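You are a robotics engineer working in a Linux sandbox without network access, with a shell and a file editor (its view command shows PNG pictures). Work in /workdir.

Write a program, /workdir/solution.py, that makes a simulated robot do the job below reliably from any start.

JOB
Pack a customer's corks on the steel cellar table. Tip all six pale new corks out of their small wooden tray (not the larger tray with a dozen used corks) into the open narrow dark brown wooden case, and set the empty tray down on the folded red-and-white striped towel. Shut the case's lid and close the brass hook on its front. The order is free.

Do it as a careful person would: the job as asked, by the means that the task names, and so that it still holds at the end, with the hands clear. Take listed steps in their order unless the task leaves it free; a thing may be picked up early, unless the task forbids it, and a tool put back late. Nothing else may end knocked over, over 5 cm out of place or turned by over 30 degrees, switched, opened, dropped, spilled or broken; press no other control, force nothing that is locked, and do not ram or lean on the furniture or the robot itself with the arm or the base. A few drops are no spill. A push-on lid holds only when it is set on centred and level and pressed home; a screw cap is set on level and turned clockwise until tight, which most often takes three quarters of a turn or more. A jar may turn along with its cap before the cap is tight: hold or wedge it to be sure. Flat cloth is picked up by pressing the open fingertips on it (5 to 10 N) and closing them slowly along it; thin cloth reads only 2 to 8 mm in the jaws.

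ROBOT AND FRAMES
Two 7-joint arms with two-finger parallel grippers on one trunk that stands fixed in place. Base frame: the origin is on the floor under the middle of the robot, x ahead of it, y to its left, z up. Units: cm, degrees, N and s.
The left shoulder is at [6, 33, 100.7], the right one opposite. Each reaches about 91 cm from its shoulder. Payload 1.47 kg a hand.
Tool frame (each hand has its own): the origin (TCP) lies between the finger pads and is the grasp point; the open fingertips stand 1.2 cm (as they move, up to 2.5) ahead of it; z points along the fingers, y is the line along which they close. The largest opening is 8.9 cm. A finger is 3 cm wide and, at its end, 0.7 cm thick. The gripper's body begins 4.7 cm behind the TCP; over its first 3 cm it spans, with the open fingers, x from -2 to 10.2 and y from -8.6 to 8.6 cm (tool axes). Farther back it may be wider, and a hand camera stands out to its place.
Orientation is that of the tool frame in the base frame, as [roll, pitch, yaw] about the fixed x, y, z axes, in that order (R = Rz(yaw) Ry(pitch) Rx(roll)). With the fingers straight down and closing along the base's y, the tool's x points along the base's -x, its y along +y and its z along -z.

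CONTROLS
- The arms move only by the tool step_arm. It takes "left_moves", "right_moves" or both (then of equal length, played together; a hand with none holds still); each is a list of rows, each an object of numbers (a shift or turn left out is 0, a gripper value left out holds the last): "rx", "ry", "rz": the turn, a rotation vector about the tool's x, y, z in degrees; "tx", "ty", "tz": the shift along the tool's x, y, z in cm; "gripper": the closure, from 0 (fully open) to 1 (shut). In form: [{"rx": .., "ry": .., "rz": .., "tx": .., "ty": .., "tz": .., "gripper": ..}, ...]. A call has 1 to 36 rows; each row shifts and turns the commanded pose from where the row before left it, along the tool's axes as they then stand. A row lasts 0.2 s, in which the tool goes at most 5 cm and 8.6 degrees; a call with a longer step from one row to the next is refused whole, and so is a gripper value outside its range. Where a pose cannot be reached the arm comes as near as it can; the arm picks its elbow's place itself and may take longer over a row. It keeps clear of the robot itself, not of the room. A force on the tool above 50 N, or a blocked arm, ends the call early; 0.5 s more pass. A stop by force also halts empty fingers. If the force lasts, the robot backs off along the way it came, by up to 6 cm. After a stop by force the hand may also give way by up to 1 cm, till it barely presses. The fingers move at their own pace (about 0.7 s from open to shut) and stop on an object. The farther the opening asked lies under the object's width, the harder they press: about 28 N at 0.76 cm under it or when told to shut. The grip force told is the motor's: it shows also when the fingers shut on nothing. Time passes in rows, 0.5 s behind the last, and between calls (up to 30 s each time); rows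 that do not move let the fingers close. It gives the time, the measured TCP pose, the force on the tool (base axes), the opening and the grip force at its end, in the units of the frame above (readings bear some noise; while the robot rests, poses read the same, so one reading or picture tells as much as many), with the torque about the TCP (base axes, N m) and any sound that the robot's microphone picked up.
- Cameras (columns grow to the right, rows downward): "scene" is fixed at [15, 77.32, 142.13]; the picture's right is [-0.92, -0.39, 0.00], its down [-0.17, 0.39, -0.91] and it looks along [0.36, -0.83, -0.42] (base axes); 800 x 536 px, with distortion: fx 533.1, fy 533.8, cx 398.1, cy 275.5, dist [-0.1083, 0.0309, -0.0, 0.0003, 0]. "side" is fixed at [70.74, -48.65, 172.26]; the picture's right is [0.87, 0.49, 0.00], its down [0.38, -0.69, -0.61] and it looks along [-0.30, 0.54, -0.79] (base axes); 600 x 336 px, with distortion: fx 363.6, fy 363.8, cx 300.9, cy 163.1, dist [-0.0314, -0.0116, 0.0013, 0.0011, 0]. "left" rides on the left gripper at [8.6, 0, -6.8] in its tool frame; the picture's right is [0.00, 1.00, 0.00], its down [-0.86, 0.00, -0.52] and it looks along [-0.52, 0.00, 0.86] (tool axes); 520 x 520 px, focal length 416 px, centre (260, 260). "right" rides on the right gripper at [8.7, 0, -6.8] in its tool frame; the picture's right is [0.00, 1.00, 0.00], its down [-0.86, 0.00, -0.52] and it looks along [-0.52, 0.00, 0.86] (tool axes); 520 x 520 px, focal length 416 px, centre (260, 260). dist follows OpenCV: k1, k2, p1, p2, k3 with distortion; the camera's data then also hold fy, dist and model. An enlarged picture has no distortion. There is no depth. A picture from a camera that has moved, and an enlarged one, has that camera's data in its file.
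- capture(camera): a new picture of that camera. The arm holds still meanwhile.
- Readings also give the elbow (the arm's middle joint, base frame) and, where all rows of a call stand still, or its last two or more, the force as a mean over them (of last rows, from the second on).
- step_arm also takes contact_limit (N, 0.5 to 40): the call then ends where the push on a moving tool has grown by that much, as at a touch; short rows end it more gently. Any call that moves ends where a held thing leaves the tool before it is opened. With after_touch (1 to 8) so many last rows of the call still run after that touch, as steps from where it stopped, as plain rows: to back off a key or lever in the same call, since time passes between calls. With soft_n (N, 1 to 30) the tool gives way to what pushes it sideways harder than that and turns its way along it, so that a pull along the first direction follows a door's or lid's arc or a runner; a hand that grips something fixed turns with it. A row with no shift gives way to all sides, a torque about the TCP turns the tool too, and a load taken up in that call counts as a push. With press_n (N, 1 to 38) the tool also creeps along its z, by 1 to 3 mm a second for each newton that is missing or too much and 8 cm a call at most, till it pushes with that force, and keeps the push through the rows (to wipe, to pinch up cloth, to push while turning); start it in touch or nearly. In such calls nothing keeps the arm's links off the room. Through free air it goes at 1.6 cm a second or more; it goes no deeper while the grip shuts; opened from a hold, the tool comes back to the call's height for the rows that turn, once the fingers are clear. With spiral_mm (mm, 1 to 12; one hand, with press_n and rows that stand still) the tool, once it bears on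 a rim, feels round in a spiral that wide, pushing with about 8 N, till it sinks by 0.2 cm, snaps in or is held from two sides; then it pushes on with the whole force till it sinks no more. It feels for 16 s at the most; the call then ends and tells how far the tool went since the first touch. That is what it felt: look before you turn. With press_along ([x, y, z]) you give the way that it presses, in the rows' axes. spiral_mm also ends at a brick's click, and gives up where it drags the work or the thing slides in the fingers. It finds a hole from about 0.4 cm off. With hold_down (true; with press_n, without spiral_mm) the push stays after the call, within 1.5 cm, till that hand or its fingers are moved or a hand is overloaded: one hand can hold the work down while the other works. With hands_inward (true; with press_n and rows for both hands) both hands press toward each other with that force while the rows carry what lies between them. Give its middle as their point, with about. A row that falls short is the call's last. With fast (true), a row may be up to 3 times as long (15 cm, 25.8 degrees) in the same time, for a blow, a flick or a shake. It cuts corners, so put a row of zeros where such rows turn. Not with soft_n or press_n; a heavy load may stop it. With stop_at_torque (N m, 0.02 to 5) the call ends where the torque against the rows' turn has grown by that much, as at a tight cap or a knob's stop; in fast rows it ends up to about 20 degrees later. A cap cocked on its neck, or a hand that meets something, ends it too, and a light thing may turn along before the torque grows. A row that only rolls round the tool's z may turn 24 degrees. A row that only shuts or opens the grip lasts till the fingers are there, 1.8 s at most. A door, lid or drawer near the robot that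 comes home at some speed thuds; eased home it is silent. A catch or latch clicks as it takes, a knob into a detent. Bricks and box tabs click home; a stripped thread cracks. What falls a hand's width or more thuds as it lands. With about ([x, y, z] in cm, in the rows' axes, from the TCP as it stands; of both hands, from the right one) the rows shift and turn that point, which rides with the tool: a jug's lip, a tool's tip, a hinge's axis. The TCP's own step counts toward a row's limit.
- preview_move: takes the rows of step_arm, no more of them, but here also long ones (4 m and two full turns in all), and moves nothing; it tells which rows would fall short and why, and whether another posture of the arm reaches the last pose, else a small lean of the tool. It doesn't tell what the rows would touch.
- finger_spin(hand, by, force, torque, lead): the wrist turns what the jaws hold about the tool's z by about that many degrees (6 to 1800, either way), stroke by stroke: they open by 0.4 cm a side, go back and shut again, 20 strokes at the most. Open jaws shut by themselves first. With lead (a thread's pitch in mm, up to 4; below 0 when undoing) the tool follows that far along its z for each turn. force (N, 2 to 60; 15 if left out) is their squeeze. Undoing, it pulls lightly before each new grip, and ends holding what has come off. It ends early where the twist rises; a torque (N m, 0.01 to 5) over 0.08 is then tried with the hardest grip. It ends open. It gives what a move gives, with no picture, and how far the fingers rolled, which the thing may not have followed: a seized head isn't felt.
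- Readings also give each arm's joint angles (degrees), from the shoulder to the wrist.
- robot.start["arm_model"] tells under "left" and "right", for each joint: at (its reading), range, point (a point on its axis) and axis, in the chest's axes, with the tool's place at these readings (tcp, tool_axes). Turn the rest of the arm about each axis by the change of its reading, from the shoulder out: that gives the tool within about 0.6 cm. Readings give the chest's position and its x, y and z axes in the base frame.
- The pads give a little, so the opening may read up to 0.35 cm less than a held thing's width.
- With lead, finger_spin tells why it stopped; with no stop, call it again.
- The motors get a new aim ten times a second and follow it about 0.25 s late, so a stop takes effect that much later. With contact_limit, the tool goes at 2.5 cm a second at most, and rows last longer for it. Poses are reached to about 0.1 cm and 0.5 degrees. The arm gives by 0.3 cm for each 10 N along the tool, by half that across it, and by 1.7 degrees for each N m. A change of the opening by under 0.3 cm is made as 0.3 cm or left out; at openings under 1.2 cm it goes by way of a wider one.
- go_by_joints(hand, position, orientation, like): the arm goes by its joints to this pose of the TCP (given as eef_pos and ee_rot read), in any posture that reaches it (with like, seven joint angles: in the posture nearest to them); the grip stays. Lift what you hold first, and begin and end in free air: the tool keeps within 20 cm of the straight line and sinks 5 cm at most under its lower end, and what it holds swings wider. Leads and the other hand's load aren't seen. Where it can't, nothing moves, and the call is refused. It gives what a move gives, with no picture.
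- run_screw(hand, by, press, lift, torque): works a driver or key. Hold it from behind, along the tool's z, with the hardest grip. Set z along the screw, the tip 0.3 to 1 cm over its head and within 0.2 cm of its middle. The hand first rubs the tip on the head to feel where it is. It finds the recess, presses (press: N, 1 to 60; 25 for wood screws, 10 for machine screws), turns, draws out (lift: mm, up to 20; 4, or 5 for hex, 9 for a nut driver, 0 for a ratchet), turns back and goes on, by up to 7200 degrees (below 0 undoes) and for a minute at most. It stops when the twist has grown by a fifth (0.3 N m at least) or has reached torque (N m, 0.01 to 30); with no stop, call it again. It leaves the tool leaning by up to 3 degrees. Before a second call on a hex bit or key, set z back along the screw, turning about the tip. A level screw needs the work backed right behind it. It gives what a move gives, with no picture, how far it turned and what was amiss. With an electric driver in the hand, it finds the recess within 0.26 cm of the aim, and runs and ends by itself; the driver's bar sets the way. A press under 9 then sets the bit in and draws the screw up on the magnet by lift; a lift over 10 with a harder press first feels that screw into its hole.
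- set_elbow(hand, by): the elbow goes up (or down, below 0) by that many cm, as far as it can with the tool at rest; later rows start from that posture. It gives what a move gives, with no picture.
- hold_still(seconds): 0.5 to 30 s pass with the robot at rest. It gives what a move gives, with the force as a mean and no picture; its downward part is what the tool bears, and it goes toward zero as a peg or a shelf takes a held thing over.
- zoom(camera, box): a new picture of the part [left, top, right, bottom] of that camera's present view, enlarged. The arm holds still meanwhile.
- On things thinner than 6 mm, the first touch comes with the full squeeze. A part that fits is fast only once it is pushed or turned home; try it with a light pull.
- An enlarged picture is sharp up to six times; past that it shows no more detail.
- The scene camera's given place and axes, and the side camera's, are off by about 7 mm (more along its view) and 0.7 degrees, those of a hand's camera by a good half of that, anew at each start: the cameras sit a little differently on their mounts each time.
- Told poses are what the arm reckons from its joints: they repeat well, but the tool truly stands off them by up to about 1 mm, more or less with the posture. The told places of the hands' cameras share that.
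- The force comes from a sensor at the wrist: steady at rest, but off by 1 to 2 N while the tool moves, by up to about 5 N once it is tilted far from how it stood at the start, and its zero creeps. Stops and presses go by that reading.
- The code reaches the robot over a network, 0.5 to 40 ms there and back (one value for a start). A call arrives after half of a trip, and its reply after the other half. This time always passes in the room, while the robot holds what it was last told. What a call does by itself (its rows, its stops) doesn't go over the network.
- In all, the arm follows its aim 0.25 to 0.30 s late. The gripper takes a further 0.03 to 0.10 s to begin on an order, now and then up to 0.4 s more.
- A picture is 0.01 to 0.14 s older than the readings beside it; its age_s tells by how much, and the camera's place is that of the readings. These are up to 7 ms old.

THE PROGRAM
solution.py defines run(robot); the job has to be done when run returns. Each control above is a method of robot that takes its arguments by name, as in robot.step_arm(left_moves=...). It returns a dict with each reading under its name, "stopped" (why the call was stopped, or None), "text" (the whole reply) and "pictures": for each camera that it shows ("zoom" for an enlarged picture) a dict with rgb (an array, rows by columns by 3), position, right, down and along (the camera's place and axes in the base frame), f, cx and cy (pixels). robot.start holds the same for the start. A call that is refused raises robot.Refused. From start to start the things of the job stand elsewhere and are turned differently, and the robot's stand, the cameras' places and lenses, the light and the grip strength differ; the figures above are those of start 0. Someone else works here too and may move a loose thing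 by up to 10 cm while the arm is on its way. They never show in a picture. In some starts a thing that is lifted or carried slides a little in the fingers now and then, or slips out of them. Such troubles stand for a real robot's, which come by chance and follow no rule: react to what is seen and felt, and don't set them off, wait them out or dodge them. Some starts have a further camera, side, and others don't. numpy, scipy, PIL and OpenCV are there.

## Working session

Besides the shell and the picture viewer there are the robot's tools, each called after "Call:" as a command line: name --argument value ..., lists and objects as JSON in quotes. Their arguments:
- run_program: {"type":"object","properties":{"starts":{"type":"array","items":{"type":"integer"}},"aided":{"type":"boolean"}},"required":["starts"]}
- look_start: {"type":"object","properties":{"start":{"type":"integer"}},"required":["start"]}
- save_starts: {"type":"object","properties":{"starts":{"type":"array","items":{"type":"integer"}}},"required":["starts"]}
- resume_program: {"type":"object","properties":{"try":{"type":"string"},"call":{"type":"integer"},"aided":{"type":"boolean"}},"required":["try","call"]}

Start 0 reads:
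t: 0.0
left_eef_pos: [35.63, 16.22, 121.6]
left_ee_rot: [-180.0, 0.0, 180.0]
left_force: [0.0, 0.0, 0.0]
left_moment: [0.0, 0.0, 0.0]
left_width: 8.88
left_gripper_force: 0.1
left_joint angles: [57.2, -20.9, -19.3, 94.4, -7.0, 105.3, -142.7]
left_elbow: [4.29, 38.8, 129.8]
right_eef_pos: [28.53, -14.71, 131.33]
right_ee_rot: [-180.0, -0.1, 180.0]
right_force: [0.0, 0.0, 0.0]
right_moment: [0.0, 0.0, 0.0]
right_width: 8.88
right_gripper_force: 0.1
right_joint angles: [48.5, -15.1, -6.3, 70.8, -1.9, 124.3, -138.6]
right_elbow: [4.68, -35.3, 130.31]
chest position: [0.01, 0.01, 100.68]
chest axes: [[1.0, 0.0, 0.0], [0.0, 1.0, 0.0], [0.0, 0.0, 1.0]]
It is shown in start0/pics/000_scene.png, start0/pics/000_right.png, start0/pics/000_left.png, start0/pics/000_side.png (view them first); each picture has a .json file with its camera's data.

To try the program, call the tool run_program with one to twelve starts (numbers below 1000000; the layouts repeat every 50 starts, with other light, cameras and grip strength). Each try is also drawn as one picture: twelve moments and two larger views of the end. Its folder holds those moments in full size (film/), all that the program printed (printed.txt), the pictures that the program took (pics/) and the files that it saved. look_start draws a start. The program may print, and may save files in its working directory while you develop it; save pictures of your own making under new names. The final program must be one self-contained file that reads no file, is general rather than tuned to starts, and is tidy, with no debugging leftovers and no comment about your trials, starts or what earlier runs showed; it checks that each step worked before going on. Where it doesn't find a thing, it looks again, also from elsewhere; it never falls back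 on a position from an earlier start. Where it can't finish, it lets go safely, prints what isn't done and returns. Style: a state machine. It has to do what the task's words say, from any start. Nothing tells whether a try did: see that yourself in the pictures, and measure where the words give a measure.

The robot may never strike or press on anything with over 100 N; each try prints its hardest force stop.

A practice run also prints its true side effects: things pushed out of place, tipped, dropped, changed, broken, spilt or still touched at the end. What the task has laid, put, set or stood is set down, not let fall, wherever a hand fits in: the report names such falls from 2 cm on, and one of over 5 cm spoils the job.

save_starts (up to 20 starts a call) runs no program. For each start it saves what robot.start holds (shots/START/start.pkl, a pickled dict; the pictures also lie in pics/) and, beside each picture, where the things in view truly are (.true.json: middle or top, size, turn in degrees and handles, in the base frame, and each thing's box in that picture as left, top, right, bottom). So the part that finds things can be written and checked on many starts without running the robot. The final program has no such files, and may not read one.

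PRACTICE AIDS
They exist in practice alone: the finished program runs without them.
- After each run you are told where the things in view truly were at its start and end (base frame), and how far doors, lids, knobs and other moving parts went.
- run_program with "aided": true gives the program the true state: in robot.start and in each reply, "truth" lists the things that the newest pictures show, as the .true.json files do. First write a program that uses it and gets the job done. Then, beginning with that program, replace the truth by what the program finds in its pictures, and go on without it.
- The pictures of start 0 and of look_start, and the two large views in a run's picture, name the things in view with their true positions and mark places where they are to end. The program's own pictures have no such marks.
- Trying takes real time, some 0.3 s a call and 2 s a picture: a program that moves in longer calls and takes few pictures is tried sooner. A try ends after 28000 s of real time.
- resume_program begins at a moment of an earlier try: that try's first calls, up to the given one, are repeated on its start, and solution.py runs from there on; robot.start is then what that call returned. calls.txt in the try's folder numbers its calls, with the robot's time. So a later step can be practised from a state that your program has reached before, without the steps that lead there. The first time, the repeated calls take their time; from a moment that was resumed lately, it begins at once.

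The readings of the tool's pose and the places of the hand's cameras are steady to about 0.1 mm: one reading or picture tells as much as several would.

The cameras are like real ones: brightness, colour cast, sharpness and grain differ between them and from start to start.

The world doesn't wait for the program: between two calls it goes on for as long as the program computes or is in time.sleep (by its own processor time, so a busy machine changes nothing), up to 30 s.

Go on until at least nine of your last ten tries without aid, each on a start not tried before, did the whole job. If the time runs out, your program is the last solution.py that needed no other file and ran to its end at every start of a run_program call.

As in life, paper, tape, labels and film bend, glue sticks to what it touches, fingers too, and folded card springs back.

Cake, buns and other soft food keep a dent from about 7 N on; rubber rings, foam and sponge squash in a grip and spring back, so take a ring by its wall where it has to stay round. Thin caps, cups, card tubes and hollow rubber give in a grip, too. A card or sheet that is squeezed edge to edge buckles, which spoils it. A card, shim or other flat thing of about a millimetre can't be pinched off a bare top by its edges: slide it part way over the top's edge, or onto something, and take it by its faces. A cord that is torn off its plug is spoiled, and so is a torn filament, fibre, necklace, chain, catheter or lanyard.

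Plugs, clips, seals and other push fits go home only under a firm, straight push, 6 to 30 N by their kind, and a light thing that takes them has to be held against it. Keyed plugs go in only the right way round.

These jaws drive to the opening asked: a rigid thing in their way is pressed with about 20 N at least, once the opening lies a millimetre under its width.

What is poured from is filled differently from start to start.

```bash
cd /workdir; ls -laR . | head -50; cat start0/pics/*.json; nproc; free -g; python3 --version
```

```text
.:
total 16
drwxr-xr-x  4 agent agent 4096 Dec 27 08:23 .
drwxr-xr-x 22 root  root  4096 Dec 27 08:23 ..
drwxr-xr-x  2 agent agent 4096 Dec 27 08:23 pics
drwxr-xr-x  3 agent agent 4096 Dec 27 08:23 start0

./pics:
total 8
drwxr-xr-x 2 agent agent 4096 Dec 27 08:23 .
drwxr-xr-x 4 agent agent 4096 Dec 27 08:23 ..

./start0:
total 12
drwxr-xr-x 3 agent agent 4096 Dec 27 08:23 .
drwxr-xr-x 4 agent agent 4096 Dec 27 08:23 ..
drwxr-xr-x 2 agent agent 4096 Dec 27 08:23 pics

./start0/pics:
total 1688
drwxr-xr-x 2 agent agent   4096 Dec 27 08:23 .
drwxr-xr-x 3 agent agent   4096 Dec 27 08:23 ..
-rw-r--r-- 1 agent agent    190 Jan  1  1970 000_left.json
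-rw-r--r-- 1 agent agent 356067 Jan  1  1970 000_left.png
-rw-r--r-- 1 agent agent    192 Jan  1  1970 000_right.json
-rw-r--r-- 1 agent agent 360989 Jan  1  1970 000_right.png
-rw-r--r-- 1 agent agent    271 Jan  1  1970 000_scene.json
-rw-r--r-- 1 agent agent 645407 Jan  1  1970 000_scene.png
-rw-r--r-- 1 agent agent    274 Jan  1  1970 000_side.json
-rw-r--r-- 1 agent agent 333488 Jan  1  1970 000_side.png
{"position": [27.0, 16.22, 128.4], "right": [-0.0015, 1.0, 0.0006], "down": [0.8559, 0.001, 0.5172], "along": [0.5172, 0.0013, -0.8559], "f": 415.7, "cx": 260.0, "cy": 260.0, "age_s": 0.088}{"position": [19.85, -14.57, 138.15], "right": [-0.0013, 1.0, 0.0002], "down": [0.8566, 0.0011, 0.516], "along": [0.516, 0.0008, -0.8566], "f": 415.7, "cx": 260.0, "cy": 260.0, "age_s": 0.096}{"position": [15.0, 77.32, 142.13], "right": [-0.9188, -0.3948, 0.0], "down": [-0.1673, 0.3893, -0.9058], "along": [0.3576, -0.8322, -0.4237], "f": 533.1, "cx": 398.1, "cy": 275.5, "fy": 533.8, "dist": [-0.1083, 0.0309, -0.0, 0.0003, 0], "model": "radial", "age_s": 0.11}{"position": [70.74, -48.65, 172.26], "right": [0.8734, 0.4871, 0.0], "down": [0.3845, -0.6895, -0.6137], "along": [-0.2989, 0.536, -0.7895], "f": 363.6, "cx": 300.9, "cy": 163.1, "fy": 363.8, "dist": [-0.0314, -0.0116, 0.0013, 0.0011, 0], "model": "radial", "age_s": 0.114}2
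               total        used        free      shared  buff/cache   available
Mem:               3           0           3           0           0           3
Swap:              0           0           0
Python 3.13.15
```

View /workdir/start0/pics/000_scene.png

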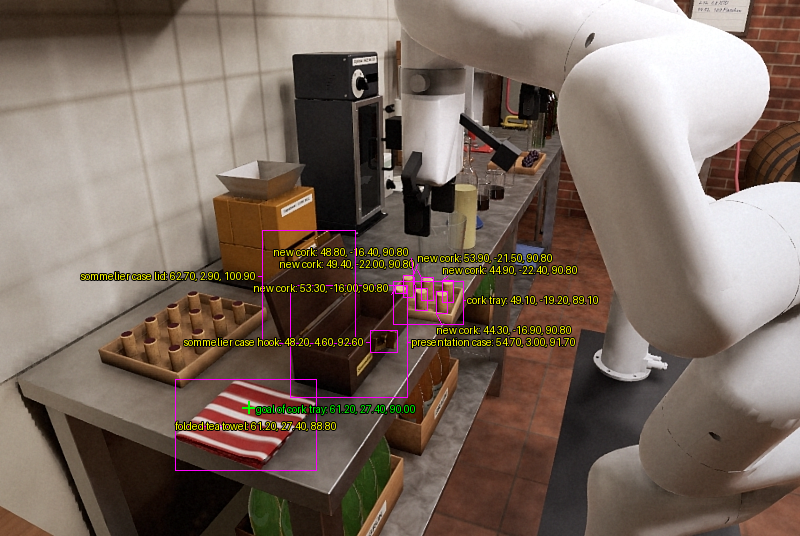

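View /workdir/start0/pics/000_right.png

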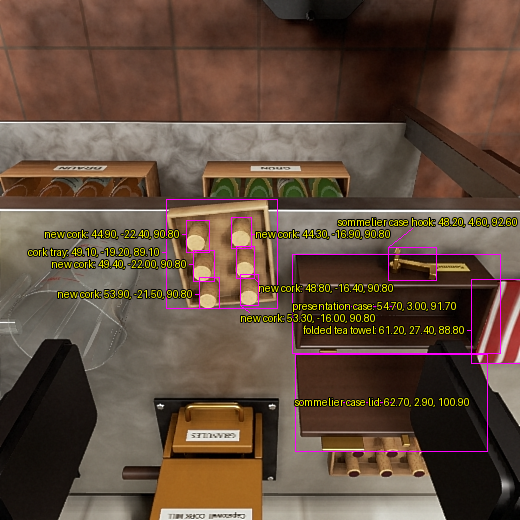

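View /workdir/start0/pics/000_left.png

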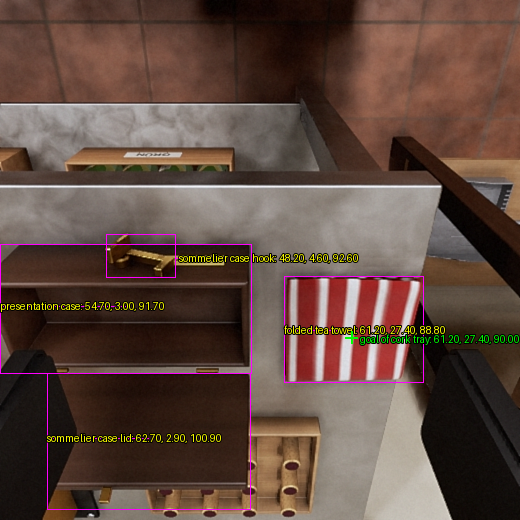

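View /workdir/start0/pics/000_side.png

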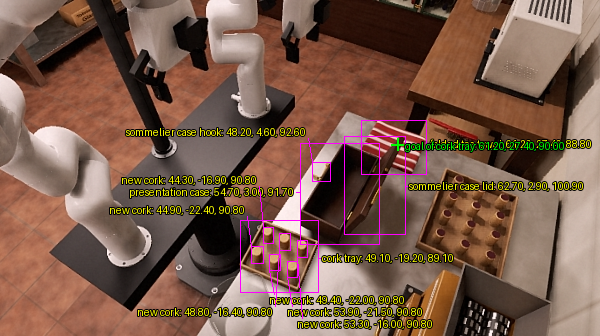

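Call:
save_starts --starts '[0,1,2,3,4,5,6,7,8,9,10,11,12,13,14,15,16,17,18,19]'

```text
shots/0: start.pkl, pics/000_scene.true.json, pics/000_right.true.json, pics/000_left.true.json, pics/000_side.true.json
shots/1: start.pkl, pics/000_scene.true.json, pics/000_right.true.json, pics/000_left.true.json, pics/000_side.true.json
shots/2: start.pkl, pics/000_scene.true.json, pics/000_right.true.json, pics/000_left.true.json, pics/000_side.true.json
shots/3: start.pkl, pics/000_scene.true.json, pics/000_right.true.json, pics/000_left.true.json, pics/000_side.true.json
shots/4: start.pkl, pics/000_scene.true.json, pics/000_right.true.json, pics/000_left.true.json, pics/000_side.true.json
shots/5: start.pkl, pics/000_scene.true.json, pics/000_right.true.json, pics/000_left.true.json, pics/000_side.true.json
shots/6: start.pkl, pics/000_scene.true.json, pics/000_right.true.json, pics/000_left.true.json, pics/000_side.true.json
shots/7: start.pkl, pics/000_scene.true.json, pics/000_right.true.json, pics/000_left.true.json, pics/000_side.true.json
shots/8: start.pkl, pics/000_scene.true.json, pics/000_right.true.json, pics/000_left.true.json, pics/000_side.true.json
shots/9: start.pkl, pics/000_scene.true.json, pics/000_right.true.json, pics/000_left.true.json, pics/000_side.true.json
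shots/10: start.pkl, pics/000_scene.true.json, pics/000_right.true.json, pics/000_left.true.json, pics/000_side.true.json
shots/11: start.pkl, pics/000_scene.true.json, pics/000_right.true.json, pics/000_left.true.json, pics/000_side.true.json
shots/12: start.pkl, pics/000_scene.true.json, pics/000_right.true.json, pics/000_left.true.json, pics/000_side.true.json
shots/13: start.pkl, pics/000_scene.true.json, pics/000_right.true.json, pics/000_left.true.json, pics/000_side.true.json
shots/14: start.pkl, pics/000_scene.true.json, pics/000_right.true.json, pics/000_left.true.json, pics/000_side.true.json
shots/15: start.pkl, pics/000_scene.true.json, pics/000_right.true.json, pics/000_left.true.json, pics/000_side.true.json
shots/16: start.pkl, pics/000_scene.true.json, pics/000_right.true.json, pics/000_left.true.json, pics/000_side.true.json
shots/17: start.pkl, pics/000_scene.true.json, pics/000_right.true.json, pics/000_left.true.json, pics/000_side.true.json
shots/18: start.pkl, pics/000_scene.true.json, pics/000_right.true.json, pics/000_left.true.json, pics/000_side.true.json
shots/19: start.pkl, pics/000_scene.true.json, pics/000_right.true.json, pics/000_left.true.json, pics/000_side.true.json
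```

```bash
cd /workdir; ls -R shots/0; cat shots/0/pics/000_scene.true.json; echo; python3 -c "
import pickle
s=pickle.load(open('shots/0/start.pkl','rb'))
for k,v in s.items():
    if k!='pictures': print(k, ':', v)
for k,v in s['pictures'].items():
    print(k,{a:(b if a!='rgb' else b.shape) for a,b in v.items()})
"
```

```text
shots/0:
pics
start.pkl

shots/0/pics:
000_left.json
000_left.png
000_left.true.json
000_right.json
000_right.png
000_right.true.json
000_scene.json
000_scene.png
000_scene.true.json
000_side.json
000_side.png
000_side.true.json
{"time_s": 0.0, "things": [{"name": "cork tray", "centre": [49.1, -19.2, 89.1], "size": [15.0, 13.0, 2.2], "yaw": 6.0, "tilt": 0, "foot_top_z": [88.0, 90.2], "box": [393, 281, 463, 324]}, {"name": "presentation case", "centre": [54.7, 3.0, 91.7], "size": [25.0, 11.0, 7.5], "yaw": -90.0, "tilt": 0, "foot_top_z": [88.0, 95.5], "box": [290, 285, 407, 397]}, {"name": "new cork", "centre": [44.9, -22.4, 90.8], "size": [2.4, 2.3, 4.4], "yaw": -44.0, "tilt": 0, "foot_top_z": [88.6, 93.0], "box": [442, 280, 453, 302]}, {"name": "new cork", "centre": [49.4, -22.0, 90.8], "size": [2.4, 2.3, 4.4], "yaw": 9.0, "tilt": 0, "foot_top_z": [88.6, 93.0], "box": [421, 277, 433, 300]}, {"name": "new cork", "centre": [53.9, -21.5, 90.8], "size": [2.4, 2.3, 4.4], "yaw": 62.0, "tilt": 0, "foot_top_z": [88.6, 93.0], "box": [403, 275, 413, 297]}, {"name": "new cork", "centre": [44.3, -16.9, 90.8], "size": [2.4, 2.3, 4.4], "yaw": -9.0, "tilt": 0, "foot_top_z": [88.6, 93.0], "box": [436, 291, 447, 313]}, {"name": "new cork", "centre": [48.8, -16.4, 90.8], "size": [2.4, 2.3, 4.4], "yaw": 87.0, "tilt": 0, "foot_top_z": [88.6, 93.0], "box": [415, 288, 427, 310]}, {"name": "new cork", "centre": [53.3, -16.0, 90.8], "size": [2.4, 2.3, 4.4], "yaw": -140.0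, "tilt": 0, "foot_top_z": [88.6, 93.0], "box": [395, 285, 406, 293]}, {"name": "folded tea towel", "centre": [61.2, 27.4, 88.8], "size": [15.8, 16.4, 1.7], "yaw": -89.0, "tilt": 0, "foot_top_z": [87.9, 89.7], "box": [175, 379, 316, 470]}, {"name": "sommelier case lid", "centre": [62.7, 2.9, 100.9], "handles": [[64.6, -4.5, 106.9]], "moves": "turns", "axis": [0.0, 1.0, 0.0], "pivot": [60.4, 3.0, 95.5], "now": 105.0, "shut_open": [0.0, 105.0], "box": [262, 230, 355, 343]}, {"name": "sommelier case hook", "centre": [48.2, 4.6, 92.6], "handles": [[47.2, 3.0, 92.5]], "moves": "turns", "axis": [-1.0, 0.0, 0.0], "pivot": [49.2, 3.0, 92.5], "now": 70.0, "shut_open": [0.0, 70.0], "box": [370, 330, 397, 352]}]}
stopped : None
text : t: 0.0
left_eef_pos: [35.63, 16.22, 121.6]
left_ee_rot: [-180.0, 0.0, 180.0]
left_force: [0.0, 0.0, 0.0]
left_moment: [0.0, 0.0, 0.0]
left_width: 8.88
left_gripper_force: 0.1
left_joint angles: [57.2, -20.9, -19.3, 94.4, -7.0, 105.3, -142.7]
left_elbow: [4.29, 38.8, 129.8]
right_eef_pos: [28.53, -14.71, 131.33]
right_ee_rot: [-180.0, -0.1, 180.0]
right_force: [0.0, 0.0, 0.0]
right_moment: [0.0, 0.0, 0.0]
right_width: 8.88
right_gripper_force: 0.1
right_joint angles: [48.5, -15.1, -6.3, 70.8, -1.9, 124.3, -138.6]
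right_elbow: [4.68, -35.3, 130.31]
chest position: [0.01, 0.01, 100.68]
chest axes: [[1.0, 0.0, 0.0], [0.0, 1.0, 0.0], [0.0, 0.0, 1.0]]
t : 0.0
left_eef_pos : [35.63, 16.22, 121.6]
left_ee_rot : [-180.0, 0.0, 180.0]
left_force : [0.0, 0.0, 0.0]
left_moment : [0.0, 0.0, 0.0]
left_width : 8.88
left_gripper_force : 0.1
left_joint angles : [57.2, -20.9, -19.3, 94.4, -7.0, 105.3, -142.7]
left_elbow : [4.29, 38.8, 129.8]
right_eef_pos : [28.53, -14.71, 131.33]
right_ee_rot : [-180.0, -0.1, 180.0]
right_force : [0.0, 0.0, 0.0]
right_moment : [0.0, 0.0, 0.0]
right_width : 8.88
right_gripper_force : 0.1
right_joint angles : [48.5, -15.1, -6.3, 70.8, -1.9, 124.3, -138.6]
right_elbow : [4.68, -35.3, 130.31]
chest position : [0.01, 0.01, 100.68]
chest axes : [[1.0, 0.0, 0.0], [0.0, 1.0, 0.0], [0.0, 0.0, 1.0]]
arm_model : {'left': {'at': [57.23, -20.88, -19.32, 94.43, -7.03, 105.27, -142.75], 'range': [[-175.0, 175.0], [-116.0, 118.0], [-175.0, 175.0], [-3.0, 181.0], [-175.0, 175.0], [-95.0, 178.0], [-175.0, 175.0]], 'point': [[6.0, 33.0, 0.0], [6.0, 33.0, 0.0], [0.35, 41.78, 27.38], [4.32, 38.83, 29.14], [29.58, 20.81, 45.58], [29.58, 20.81, 45.58], [35.63, 16.22, 35.88]], 'axis': [[0.0, 0.0, -1.0], [0.8409, 0.5412, 0.0], [0.1929, -0.2997, -0.9343], [0.6262, 0.7707, -0.1179], [-0.7681, 0.5838, -0.2632], [0.6051, 0.7962, 0.0002], [0.0001, -0.0003, 1.0]], 'slides': [False, False, False, False, False, False, False], 'tcp': [35.63, 16.22, 20.9], 'tool_axes': [[-1.0, -0.0003, 0.0001], [-0.0003, 1.0, 0.0003], [-0.0001, 0.0003, -1.0]]}, 'right': {'at': [48.51, -15.14, -6.27, 70.78, -1.9, 124.33, -138.62], 'range': [[-175.0, 175.0], [-116.0, 118.0], [-175.0, 175.0], [-3.0, 181.0], [-175.0, 175.0], [-95.0, 178.0], [-175.0, 175.0]], 'point': [[6.0, -33.0, 0.0], [6.0, -33.0, 0.0], [0.93, -38.73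, 28.28], [4.7, -35.34, 29.65], [22.85, -19.72, 55.33], [22.85, -19.72, 55.33], [28.54, -14.7, 45.62]], 'axis': [[0.0, 0.0, 1.0], [-0.7491, 0.6625, 0.0], [-0.173, -0.1956, 0.9653], [-0.6747, 0.7375, 0.0285], [0.6205, 0.5459, 0.5629], [-0.6611, 0.7503, 0.0011], [-0.0016, 0.0001, -1.0]], 'slides': [False, False, False, False, False, False, False], 'tcp': [28.52, -14.69, 30.64], 'tool_axes': [[-1.0, -0.0001, 0.0016], [-0.0001, 1.0, 0.0001], [-0.0016, 0.0001, -1.0]]}}
scene {'position': array([ 15.  ,  77.32, 142.13]), 'right': array([-0.9188, -0.3948,  0.    ]), 'down': array([-0.1673,  0.3893, -0.9058]), 'along': array([ 0.3576, -0.8322, -0.4237]), 'f': 533.1, 'cx': 398.1, 'cy': 275.5, 'fy': 533.8, 'dist': array([-0.1083,  0.0309, -0.    ,  0.0003,  0.    ]), 'model': 'radial', 'age_s': 0.11, 'rgb': (536, 800, 3)}
right {'position': array([ 19.85, -14.57, 138.15]), 'right': array([-1.3e-03,  1.0e+00,  2.0e-04]), 'down': array([0.8566, 0.0011, 0.516 ]), 'along': array([ 5.160e-01,  8.000e-04, -8.566e-01]), 'f': 415.7, 'cx': 260.0, 'cy': 260.0, 'age_s': 0.096, 'rgb': (520, 520, 3)}
left {'position': array([ 27.  ,  16.22, 128.4 ]), 'right': array([-1.5e-03,  1.0e+00,  6.0e-04]), 'down': array([0.8559, 0.001 , 0.5172]), 'along': array([ 0.5172,  0.0013, -0.8559]), 'f': 415.7, 'cx': 260.0, 'cy': 260.0, 'age_s': 0.088, 'rgb': (520, 520, 3)}
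side {'position': array([ 70.74, -48.65, 172.26]), 'right': array([0.8734, 0.4871, 0.    ]), 'down': array([ 0.3845, -0.6895, -0.6137]), 'along': array([-0.2989,  0.536 , -0.7895]), 'f': 363.6, 'cx': 300.9, 'cy': 163.1, 'fy': 363.8, 'dist': array([-0.0314, -0.0116,  0.0013,  0.0011,  0.    ]), 'model': 'radial', 'age_s': 0.114, 'rgb': (336, 600, 3)}
```

Call:
save_starts --starts '[20,21,22,23,24,25,26,27,28,29]'

```text
shots/20: start.pkl, pics/000_scene.true.json, pics/000_right.true.json, pics/000_left.true.json, pics/000_side.true.json
shots/21: start.pkl, pics/000_scene.true.json, pics/000_right.true.json, pics/000_left.true.json, pics/000_side.true.json
shots/22: start.pkl, pics/000_scene.true.json, pics/000_right.true.json, pics/000_left.true.json, pics/000_side.true.json
shots/23: start.pkl, pics/000_scene.true.json, pics/000_right.true.json, pics/000_left.true.json, pics/000_side.true.json
shots/24: start.pkl, pics/000_scene.true.json, pics/000_right.true.json, pics/000_left.true.json, pics/000_side.true.json
shots/25: start.pkl, pics/000_scene.true.json, pics/000_right.true.json, pics/000_left.true.json, pics/000_side.true.json
shots/26: start.pkl, pics/000_scene.true.json, pics/000_right.true.json, pics/000_left.true.json, pics/000_side.true.json
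shots/27: start.pkl, pics/000_scene.true.json, pics/000_right.true.json, pics/000_left.true.json, pics/000_side.true.json
shots/28: start.pkl, pics/000_scene.true.json, pics/000_right.true.json, pics/000_left.true.json, pics/000_side.true.json
shots/29: start.pkl, pics/000_scene.true.json, pics/000_right.true.json, pics/000_left.true.json, pics/000_side.true.json
```

```bash
cd /workdir; cat > summ.py <<'E'
import pickle,json,glob,sys,os
for i in range(50):
    if not os.path.exists(f'shots/{i}'): continue
    s=pickle.load(open(f'shots/{i}/start.pkl','rb'))
    T={}
    for f in glob.glob(f'shots/{i}/pics/*.true.json'):
        for t in json.load(open(f))['things']:
            T.setdefault(t['name'],t)
    print(i,list(s['pictures']),'L',s['left_eef_pos'],s['left_ee_rot'],'R',s['right_eef_pos'],s['right_ee_rot'],'chest',s['chest position'], s['chest axes'][0])
    for n,t in T.items():
        if n=='new cork': print('    cork',t['size'],t['tilt'],t['foot_top_z']);continue
        print('   ',n,{k:v for k,v in t.items() if k not in('name','box','moves','tilt')})
E
python3 summ.py | head -120
```

```text
0 ['scene', 'right', 'left', 'side'] L [35.63, 16.22, 121.6] [-180.0, 0.0, 180.0] R [28.53, -14.71, 131.33] [-180.0, -0.1, 180.0] chest [0.01, 0.01, 100.68] [1.0, 0.0, 0.0]
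    cork tray {'centre': [49.1, -19.2, 89.1], 'size': [15.0, 13.0, 2.2], 'yaw': 6.0, 'foot_top_z': [88.0, 90.2]}
    presentation case {'centre': [54.7, 3.0, 91.7], 'size': [25.0, 11.0, 7.5], 'yaw': -90.0, 'foot_top_z': [88.0, 95.5]}
    cork [2.4, 2.3, 4.4] 0 [88.6, 93.0]
    folded tea towel {'centre': [61.2, 27.4, 88.8], 'size': [15.8, 16.4, 1.7], 'yaw': -89.0, 'foot_top_z': [87.9, 89.7]}
    sommelier case lid {'centre': [62.7, 2.9, 100.9], 'handles': [[64.6, -4.5, 106.9]], 'axis': [0.0, 1.0, 0.0], 'pivot': [60.4, 3.0, 95.5], 'now': 105.0, 'shut_open': [0.0, 105.0]}
    sommelier case hook {'centre': [48.2, 4.6, 92.6], 'handles': [[47.2, 3.0, 92.5]], 'axis': [-1.0, 0.0, 0.0], 'pivot': [49.2, 3.0, 92.5], 'now': 70.0, 'shut_open': [0.0, 70.0]}
1 ['scene', 'right', 'left', 'side'] L [37.81, 10.28, 121.59] [-180.0, 0.0, -179.9] R [35.16, -17.28, 124.03] [180.0, 0.0, -179.9] chest [-0.01, 0.0, 100.69] [1.0, 0.0004, 0.0]
    cork tray {'centre': [65.3, -29.3, 89.1], 'size': [15.0, 13.0, 2.2], 'yaw': -6.0, 'foot_top_z': [88.0, 90.2]}
    presentation case {'centre': [52.9, -2.0, 91.7], 'size': [25.0, 11.0, 7.5], 'yaw': -90.0, 'foot_top_z': [88.0, 95.5]}
    cork [2.4, 2.3, 4.4] 0 [88.6, 93.0]
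    folded tea towel {'centre': [52.9, 20.0, 88.8], 'size': [15.8, 16.4, 1.7], 'yaw': 90.0, 'foot_top_z': [87.9, 89.7]}
    sommelier case lid {'centre': [60.9, -2.0, 100.9], 'handles': [[62.8, -9.5, 106.9]], 'axis': [0.0, 1.0, 0.0], 'pivot': [58.6, -2.0, 95.5], 'now': 105.0, 'shut_open': [0.0, 105.0]}
    sommelier case hook {'centre': [46.4, -0.4, 92.6], 'handles': [[45.4, -2.0, 92.5]], 'axis': [-1.0, 0.0, 0.0], 'pivot': [47.4, -2.0, 92.5], 'now': 70.0, 'shut_open': [0.0, 70.0]}
    measuring jug {'centre': [49.4, -42.9, 95.2], 'size': [17.3, 12.0, 14.5], 'yaw': -90.0, 'foot_top_z': [88.0, 102.5], 'handles': [[49.4, -51.0, 96.0]]}
2 ['scene', 'right', 'left', 'side'] L [37.67, 10.73, 121.59] [180.0, 0.0, -180.0] R [35.65, -16.14, 125.05] [-179.9, -0.1, -179.7] chest [0.02, -0.0, 100.69] [1.0, 0.0, 0.0]
    cork tray {'centre': [65.3, -27.1, 89.1], 'size': [15.0, 13.0, 2.2], 'yaw': 102.0, 'foot_top_z': [88.0, 90.2]}
    presentation case {'centre': [53.4, -2.0, 91.7], 'size': [25.0, 11.0, 7.5], 'yaw': -90.0, 'foot_top_z': [88.0, 95.5]}
    cork [2.4, 2.3, 4.4] 0 [88.6, 93.0]
    folded tea towel {'centre': [53.4, 20.0, 88.8], 'size': [15.8, 16.4, 1.7], 'yaw': 90.0, 'foot_top_z': [87.9, 89.7]}
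    sommelier case lid {'centre': [61.4, -2.1, 100.9], 'handles': [[63.3, -9.5, 106.9]], 'axis': [0.0, 1.0, 0.0], 'pivot': [59.1, -2.0, 95.5], 'now': 105.0, 'shut_open': [0.0, 105.0]}
    sommelier case hook {'centre': [46.9, -0.4, 92.6], 'handles': [[45.9, -2.0, 92.5]], 'axis': [-1.0, 0.0, 0.0], 'pivot': [47.9, -2.0, 92.5], 'now': 70.0, 'shut_open': [0.0, 70.0]}
    measuring jug {'centre': [49.9, -43.0, 95.2], 'size': [17.3, 12.0, 14.5], 'yaw': -90.0, 'foot_top_z': [88.0, 102.5], 'handles': [[49.9, -51.0, 96.0]]}
3 ['scene', 'right', 'left', 'side'] L [37.78, 10.29, 121.59] [180.0, 0.0, 180.0] R [30.38, -24.62, 125.85] [-180.0, 0.0, -180.0] chest [-0.01, -0.0, 100.68] [1.0, 0.0, 0.0]
    cork tray {'centre': [64.8, -32.0, 89.1], 'size': [15.0, 13.0, 2.2], 'yaw': 7.0, 'foot_top_z': [88.0, 90.2]}
    presentation case {'centre': [59.0, -8.5, 91.7], 'size': [25.0, 11.0, 7.5], 'yaw': -90.0, 'foot_top_z': [88.0, 95.5]}
    cork [2.4, 2.3, 4.4] 0 [88.6, 93.0]
    folded tea towel {'centre': [55.2, 16.5, 88.8], 'size': [15.8, 16.4, 1.7], 'yaw': -108.0, 'foot_top_z': [87.9, 89.7]}
    sommelier case lid {'centre': [67.0, -8.6, 100.9], 'handles': [[68.9, -16.0, 106.9]], 'axis': [0.0, 1.0, 0.0], 'pivot': [64.7, -8.5, 95.5], 'now': 105.0, 'shut_open': [0.0, 105.0]}
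    sommelier case hook {'centre': [52.5, -6.9, 92.6], 'handles': [[51.5, -8.5, 92.5]], 'axis': [-1.0, 0.0, 0.0], 'pivot': [53.5, -8.5, 92.5], 'now': 70.0, 'shut_open': [0.0, 70.0]}
4 ['scene', 'right', 'left', 'side'] L [30.83, 8.85, 126.73] [-180.0, 0.0, -179.9] R [27.07, -17.23, 130.42] [180.0, 0.0, 180.0] chest [0.01, 0.0, 100.72] [1.0, 0.0004, 0.0]
    cork tray {'centre': [59.2, -30.5, 89.1], 'size': [15.0, 13.0, 2.2], 'yaw': 90.0, 'foot_top_z': [88.0, 90.2]}
    presentation case {'centre': [63.4, -7.0, 91.7], 'size': [25.0, 11.0, 7.5], 'yaw': -90.0, 'foot_top_z': [88.0, 95.5]}
    cork [2.4, 2.3, 4.4] 0 [88.6, 93.0]
    folded tea towel {'centre': [63.4, 15.0, 88.8], 'size': [15.8, 16.4, 1.7], 'yaw': 90.0, 'foot_top_z': [87.9, 89.7]}
    sommelier case lid {'centre': [71.4, -7.0, 100.9], 'handles': [[73.3, -14.5, 106.9]], 'axis': [0.0, 1.0, 0.0], 'pivot': [69.1, -7.0, 95.5], 'now': 105.0, 'shut_open': [0.0, 105.0]}
    sommelier case hook {'centre': [56.9, -5.4, 92.6], 'handles': [[55.9, -7.0, 92.5]], 'axis': [-1.0, 0.0, 0.0], 'pivot': [57.9, -7.0, 92.5], 'now': 70.0, 'shut_open': [0.0, 70.0]}
5 ['scene', 'right', 'left', 'side'] L [30.66, 9.32, 129.58] [180.0, 0.0, 180.0] R [28.05, -15.55, 129.61] [-179.9, 0.0, -179.9] chest [0.01, -0.02, 100.7] [1.0, 0.0, 0.0]
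    cork tray {'centre': [56.0, -24.2, 89.1], 'size': [15.0, 13.0, 2.2], 'yaw': 169.0, 'foot_top_z': [88.0, 90.2]}
    presentation case {'centre': [58.8, -2.0, 91.7], 'size': [25.0, 11.0, 7.5], 'yaw': -90.0, 'foot_top_z': [88.0, 95.5]}
    cork [2.4, 2.3, 4.4] 0 [88.6, 93.0]
    folded tea towel {'centre': [64.0, 22.2, 88.8], 'size': [15.8, 16.4, 1.7], 'yaw': -178.0, 'foot_top_z': [87.9, 89.7]}
    sommelier case lid {'centre': [66.8, -2.1, 100.9], 'handles': [[68.7, -9.5, 106.9]], 'axis': [0.0, 1.0, 0.0], 'pivot': [64.5, -2.0, 95.5], 'now': 105.0, 'shut_open': [0.0, 105.0]}
    sommelier case hook {'centre': [52.3, -0.4, 92.6], 'handles': [[51.3, -2.0, 92.5]], 'axis': [-1.0, 0.0, 0.0], 'pivot': [53.3, -2.0, 92.5], 'now': 70.0, 'shut_open': [0.0, 70.0]}
6 ['scene', 'right', 'left', 'side'] L [36.72, 13.49, 121.57] [-180.0, -0.1, 179.9] R [35.93, -15.54, 125.5] [179.9, 0.0, -179.9] chest [-0.0, 0.01, 100.71] [1.0, 0.0, 0.0]
    cork tray {'centre': [51.4, -25.0, 89.1], 'size': [15.0, 13.0, 2.2], 'yaw': 86.0, 'foot_top_z': [88.0, 90.2]}
    presentation case {'centre': [52.1, -2.0, 91.7], 'size': [25.0, 11.0, 7.5], 'yaw': -90.0, 'foot_top_z': [88.0, 95.5]}
    cork [2.4, 2.3, 4.4] 0 [88.6, 93.0]
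    folded tea towel {'centre': [61.1, 22.2, 88.8], 'size': [15.8, 16.4, 1.7], 'yaw': -79.0, 'foot_top_z': [87.9, 89.7]}
    sommelier case lid {'centre': [60.1, -2.1, 100.9], 'handles': [[62.0, -9.5, 106.9]], 'axis': [0.0, 1.0, 0.0], 'pivot': [57.8, -2.0, 95.5], 'now': 105.0, 'shut_open': [0.0, 105.0]}
    sommelier case hook {'centre': [45.6, -0.4, 92.6], 'handles': [[44.6, -2.0, 92.5]], 'axis': [-1.0, 0.0, 0.0], 'pivot': [46.6, -2.0, 92.5], 'now': 70.0, 'shut_open': [0.0, 70.0]}
    measuring jug {'centre': [48.6, -43.0, 95.2], 'size': [17.3, 12.0, 14.5], 'yaw': -90.0, 'foot_top_z': [88.0, 102.5], 'handles': [[48.6, -51.0, 96.0]]}
7 ['scene', 'right', 'left', 'side'] L [30.55, 9.61, 129.08] [-180.0, 0.0, -180.0] R [28.47, -14.58, 128.46] [180.0, 0.1, -179.9] chest [-0.0, -0.0, 100.69] [1.0, 0.0004, 0.0]
    cork tray {'centre': [63.6, -19.8, 89.1], 'size': [15.0, 13.0, 2.2], 'yaw': 174.0, 'foot_top_z': [88.0, 90.2]}
    presentation case {'centre': [71.3, 3.0, 91.7], 'size': [25.0, 11.0, 7.5], 'yaw': -90.0, 'foot_top_z': [88.0, 95.5]}
    cork [2.4, 2.3, 4.4] 0 [88.6, 93.0]
    folded tea towel {'centre': [71.3, 25.0, 88.8], 'size': [15.8, 16.4, 1.7], 'yaw': 90.0, 'foot_top_z': [87.9, 89.7]}
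    sommelier case lid {'centre': [79.3, 3.0, 100.9], 'handles': [[81.2, -4.5, 106.9]], 'axis': [0.0, 1.0, 0.0], 'pivot': [77.0, 3.0, 95.5], 'now': 105.0, 'shut_open': [0.0, 105.0]}
    sommelier case hook {'centre': [64.8, 4.7, 92.6], 'handles': [[63.8, 3.0, 92.5]], 'axis': [-1.0, 0.0, 0.0], 'pivot': [65.8, 3.0, 92.5], 'now': 70.0, 'shut_open': [0.0, 70.0]}
8 ['scene', 'right', 'left', 'side'] L [38.45, 7.47, 121.57] [-180.0, 0.0, -179.9] R [31.74, -22.92, 126.56] [179.9, 0.1, -180.0] chest [-0.01, -0.03, 100.72] [1.0, 0.0004, 0.0]
    cork tray {'centre': [59.8, -35.7, 89.1], 'size': [15.0, 13.0, 2.2], 'yaw': -2.0, 'foot_top_z': [88.0, 90.2]}
    presentation case {'centre': [45.4, -7.0, 91.7], 'size': [25.0, 11.0, 7.5], 'yaw': -90.0, 'foot_top_z': [88.0, 95.5]}
    cork [2.4, 2.3, 4.4] 0 [88.6, 93.0]
    folded tea towel {'centre': [45.4, 15.0, 88.8], 'size': [15.8, 16.4, 1.7], 'yaw': 90.0, 'foot_top_z': [87.9, 89.7]}
    sommelier case lid {'centre': [53.4, -7.1, 100.9], 'handles': [[55.3, -14.5, 106.9]], 'axis': [0.0, 1.0, 0.0], 'pivot': [51.1, -7.0, 95.5], 'now': 105.0, 'shut_open': [0.0, 105.0]}
    sommelier case hook {'centre': [38.9, -5.4, 92.6], 'handles': [[37.9, -7.0, 92.5]], 'axis': [-1.0, 0.0, 0.0], 'pivot': [39.9, -7.0, 92.5], 'now': 70.0, 'shut_open': [0.0, 70.0]}
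    measuring jug {'centre': [41.9, -47.9, 95.2], 'size': [17.3, 12.0, 14.5], 'yaw': -90.0, 'foot_top_z': [88.0, 102.5], 'handles': [[41.9, -56.0, 96.0]]}
9 ['scene', 'right', 'left', 'side'] L [37.57, 11.0, 121.57] [-180.0, -0.1, -179.9] R [32.17, -22.22, 126.8] [179.9, 0.0, -180.0] chest [-0.01, -0.01, 100.7] [1.0, 0.0, 0.0]
    cork tray {'centre': [63.9, -29.0, 89.1], 'size': [15.0, 13.0, 2.2], 'yaw': 180.0, 'foot_top_z': [88.0, 90.2]}
    presentation case {'centre': [63.9, -7.0, 91.7], 'size': [25.0, 11.0, 7.5], 'yaw': -90.0, 'foot_top_z': [88.0, 95.5]}
    cork [2.4, 2.3, 4.4] 0 [88.6, 93.0]
    folded tea towel {'centre': [61.4, 17.1, 88.8], 'size': [15.8, 16.4, 1.7], 'yaw': 96.0, 'foot_top_z': [87.9, 89.7]}
    sommelier case lid {'centre': [71.9, -7.1, 100.9], 'handles': [[73.8, -14.5, 106.9]], 'axis': [0.0, 1.0, 0.0], 'pivot': [69.6, -7.0, 95.5], 'now': 105.0, 'shut_open': [0.0, 105.0]}
    sommelier case hook {'centre': [57.4, -5.4, 92.6], 'handles': [[56.4, -7.0, 92.5]], 'axis': [-1.0, 0.0, 0.0], 'pivot': [58.4, -7.0, 92.5], 'now': 70.0, 'shut_open': [0.0, 70.0]}
10 ['scene', 'right', 'left', 'side'] L [37.79, 10.26, 121.58] [-180.0, 0.0, -180.0] R [27.45, -16.5, 130.71] [180.0, 0.0, -179.9] chest [0.01, -0.01, 100.69] [1.0, 0.0004, 0.0]
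    cork tray {'centre': [62.2, -24.0, 89.1], 'size': [15.0, 13.0, 2.2], 'yaw': -180.0, 'foot_top_z': [88.0, 90.2]}
    presentation case {'centre': [62.2, -2.0, 91.7], 'size': [25.0, 11.0, 7.5], 'yaw': -90.0, 'foot_top_z': [88.0, 95.5]}
    cork [2.4, 2.3, 4.4] 0 [88.6, 93.0]
    folded tea towel {'centre': [62.2, 20.0, 88.8], 'size': [15.8, 16.4, 1.7], 'yaw': 90.0, 'foot_top_z': [87.9, 89.7]}
    sommelier case lid {'centre': [70.2, -2.0, 100.9], 'handles': [[72.1, -9.5, 106.9]], 'axis': [0.0, 1.0, 0.0], 'pivot': [67.9, -2.0, 95.5], 'now': 105.0, 'shut_open': [0.0, 105.0]}
    sommelier case hook {'centre': [55.7, -0.4, 92.6], 'handles': [[54.7, -2.0, 92.5]], 'axis': [-1.0, 0.0, 0.0], 'pivot': [56.7, -2.0, 92.5], 'now': 70.0, 'shut_open': [0.0, 70.0]}
11 ['scene', 'right', 'left', 'side'] L [37.64, 10.85, 121.64] [-180.0, 0.1, -180.0] R [35.93, -15.54, 121.58] [-180.0, 0.0, 180.0] chest [-0.01, -0.01, 100.71] [1.0, 0.0004, 0.0]
    cork tray {'centre': [50.8, -24.0, 89.1], 'size': [15.0, 13.0, 2.2], 'yaw': -180.0, 'foot_top_z': [88.0, 90.2]}
    presentation case {'centre': [50.8, -2.0, 91.7], 'size': [25.0, 11.0, 7.5], 'yaw': -90.0, 'foot_top_z': [88.0, 95.5]}
    cork [2.4, 2.3, 4.4] 0 [88.6, 93.0]
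    folded tea towel {'centre': [50.8, 20.0, 88.8], 'size': [15.8, 16.4, 1.7], 'yaw': 90.0, 'foot_top_z': [87.9, 89.7]}
    sommelier case lid {'centre': [58.8, -2.0, 100.9], 'handles': [[60.7, -9.5, 106.9]], 'axis': [0.0, 1.0, 0.0], 'pivot': [56.5, -2.0, 95.5], 'now': 105.0, 'shut_open': [0.0, 105.0]}
    sommelier case hook {'centre': [44.3, -0.4, 92.6], 'handles': [[43.3, -2.0, 92.5]], 'axis': [-1.0, 0.0, 0.0], 'pivot': [45.3, -2.0, 92.5], 'now': 70.0, 'shut_open': [0.0, 70.0]}
    measuring jug {'centre': [47.3, -42.9, 95.2], 'size': [17.3, 12.0, 14.5], 'yaw': -90.0, 'foot_top_z': [88.0, 102.5], 'handles': [[47.3, -51.0, 96.0]]}
12 ['scene', 'right', 'left', 'side'] L [30.46, 9.83, 129.5] [180.0, 0.0, 179.9] R [30.58, -9.69, 129.77] [180.0, 0.0, 179.9] chest [0.0, 0.01, 100.7] [1.0, 0.0, 0.0]
    cork tray {'centre': [63.5, -19.0, 89.1], 'size': [15.0, 13.0, 2.2], 'yaw': 180.0, 'foot_top_z': [88.0, 90.2]}
    presentation case {'centre': [63.5, 3.0, 91.7], 'size': [25.0, 11.0, 7.5], 'yaw': -90.0, 'foot_top_z': [88.0, 95.5]}
    cork [2.4, 2.3, 4.4] 0 [88.6, 93.0]
    folded tea towel {'centre': [63.5, 25.0, 88.8], 'size': [15.8, 16.4, 1.7], 'yaw': 90.0, 'foot_top_z': [87.9, 89.7]}
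    sommelier case lid {'centre': [71.5, 2.9, 100.9], 'handles': [[73.4, -4.5, 106.9]], 'axis': [0.0, 1.0, 0.0], 'pivot': [69.2, 3.0, 95.5], 'now': 105.0, 'shut_open': [0.0, 105.0]}
    sommelier case hook {'centre': [57.0, 4.6, 92.6], 'handles': [[56.0, 3.0, 92.5]], 'axis': [-1.0, 0.0, 0.0], 'pivot': [58.0, 3.0, 92.5], 'now': 70.0, 'shut_open': [0.0, 70.0]}
13 ['scene', 'right', 'left', 'side'] L [37.57, 11.06, 121.61] [180.0, 0.0, -180.0] R [29.54, -12.39, 127.77] [-180.0, 0.0, -180.0] chest [0.01, 0.0, 100.71] [1.0, 0.0, 0.0]
    cork tray {'centre': [61.4, -23.1, 89.1], 'size': [15.0, 13.0, 2.2], 'yaw': -4.0, 'foot_top_z': [88.0, 90.2]}
    presentation case {'centre': [70.3, -2.0, 91.7], 'size': [25.0, 11.0, 7.5], 'yaw': -90.0, 'foot_top_z': [88.0, 95.5]}
    cork [2.4, 2.3, 4.4] 0 [88.6, 93.0]
    folded tea towel {'centre': [70.3, 20.0, 88.8], 'size': [15.8, 16.4, 1.7], 'yaw': 90.0, 'foot_top_z': [87.9, 89.7]}
    sommelier case lid {'centre': [78.3, -2.1, 100.9], 'handles': [[80.2, -9.5, 106.9]], 'axis': [0.0, 1.0, 0.0], 'pivot': [76.0, -2.0, 95.5], 'now': 105.0, 'shut_open': [0.0, 105.0]}
    sommelier case hook {'centre': [63.8, -0.4, 92.6], 'handles': [[62.8, -2.0, 92.5]], 'axis': [-1.0, 0.0, 0.0], 'pivot': [64.8, -2.0, 92.5], 'now': 70.0, 'shut_open': [0.0, 70.0]}
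14 ['scene', 'right', 'left', 'side'] L [37.16, 12.43, 124.13] [180.0, 0.0, 180.0] R [28.68, -14.33, 130.85] [179.9, 0.0, 179.9] chest [-0.01, -0.01, 100.69] [1.0, 0.0, 0.0]
    cork tray {'centre': [58.4, -17.8, 89.1], 'size': [15.0, 13.0, 2.2], 'yaw': -179.0, 'foot_top_z': [88.0, 90.2]}
    presentation case {'centre': [62.6, 3.0, 91.7], 'size': [25.0, 11.0, 7.5], 'yaw': -90.0, 'foot_top_z': [88.0, 95.5]}
    cork [2.4, 2.3, 4.4] 0 [88.6, 93.0]
    folded tea towel {'centre': [62.6, 25.0, 88.8], 'size': [15.8, 16.4, 1.7], 'yaw': 90.0, 'foot_top_z': [87.9, 89.7]}
    sommelier case lid {'centre': [70.6, 2.9, 100.9], 'handles': [[72.5, -4.5, 106.9]], 'axis': [0.0, 1.0, 0.0], 'pivot': [68.3, 3.0, 95.5], 'now': 105.0, 'shut_open': [0.0, 105.0]}
    sommelier case hook {'centre': [56.1, 4.6, 92.6], 'handles': [[55.1, 3.0, 92.5]], 'axis': [-1.0, 0.0, 0.0], 'pivot': [57.1, 3.0, 92.5], 'now': 70.0, 'shut_open': [0.0, 70.0]}
15 ['scene', 'right', 'left', 'side'] L [31.31, 6.75, 125.67] [180.0, 0.0, -180.0] R [35.32, -16.92, 123.82] [-180.0, 0.0, -180.0] chest [-0.0, 0.0, 100.71] [1.0, 0.0004, 0.0]
    cork tray {'centre': [53.4, -24.0, 89.1], 'size': [15.0, 13.0, 2.2], 'yaw': -180.0, 'foot_top_z': [88.0, 90.2]}
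    presentation case {'centre': [53.4, -2.0, 91.7], 'size': [25.0, 11.0, 7.5], 'yaw': -90.0, 'foot_top_z': [88.0, 95.5]}
    cork [2.4, 2.3, 4.4] 0 [88.6, 93.0]
    folded tea towel {'centre': [53.4, 20.0, 88.8], 'size': [15.8, 16.4, 1.7], 'yaw': 90.0, 'foot_top_z': [87.9, 89.7]}
    sommelier case lid {'centre': [61.4, -2.0, 100.9], 'handles': [[63.3, -9.5, 106.9]], 'axis': [0.0, 1.0, 0.0], 'pivot': [59.1, -2.0, 95.5], 'now': 105.0, 'shut_open': [0.0, 105.0]}
    sommelier case hook {'centre': [46.9, -0.4, 92.6], 'handles': [[45.9, -2.0, 92.5]], 'axis': [-1.0, 0.0, 0.0], 'pivot': [47.9, -2.0, 92.5], 'now': 70.0, 'shut_open': [0.0, 70.0]}
    measuring jug {'centre': [49.9, -42.9, 95.2], 'size': [17.3, 12.0, 14.5], 'yaw': -90.0, 'foot_top_z': [88.0, 102.5], 'handles': [[49.9, -51.0, 96.0]]}
16 ['scene', 'right', 'left', 'side'] L [37.83, 10.11, 121.59] [180.0, 0.0, -180.0] R [35.09, -17.41, 121.59] [-180.0, 0.0, 180.0] chest [0.02, -0.01, 100.69] [1.0, 0.0004, 0.0]
    cork tray {'centre': [57.7, -23.5, 89.1], 'size': [15.0, 13.0, 2.2], 'yaw': -89.0, 'foot_top_z': [88.0, 90.2]}Traceback (most recent call last):
  File "/workdir/summ.py", line 12, in <module>
    print('   ',n,{k:v for k,v in t.items() if k not in('name','box','moves','tilt')})
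    ~~~~~^^^^^^^^^^^^^^^^^^^^^^^^^^^^^^^^^^^^^^^^^^^^^^^^^^^^^^^^^^^^^^^^^^^^^^^^^^^^^
BrokenPipeError: [Errno 32] Broken pipe
```

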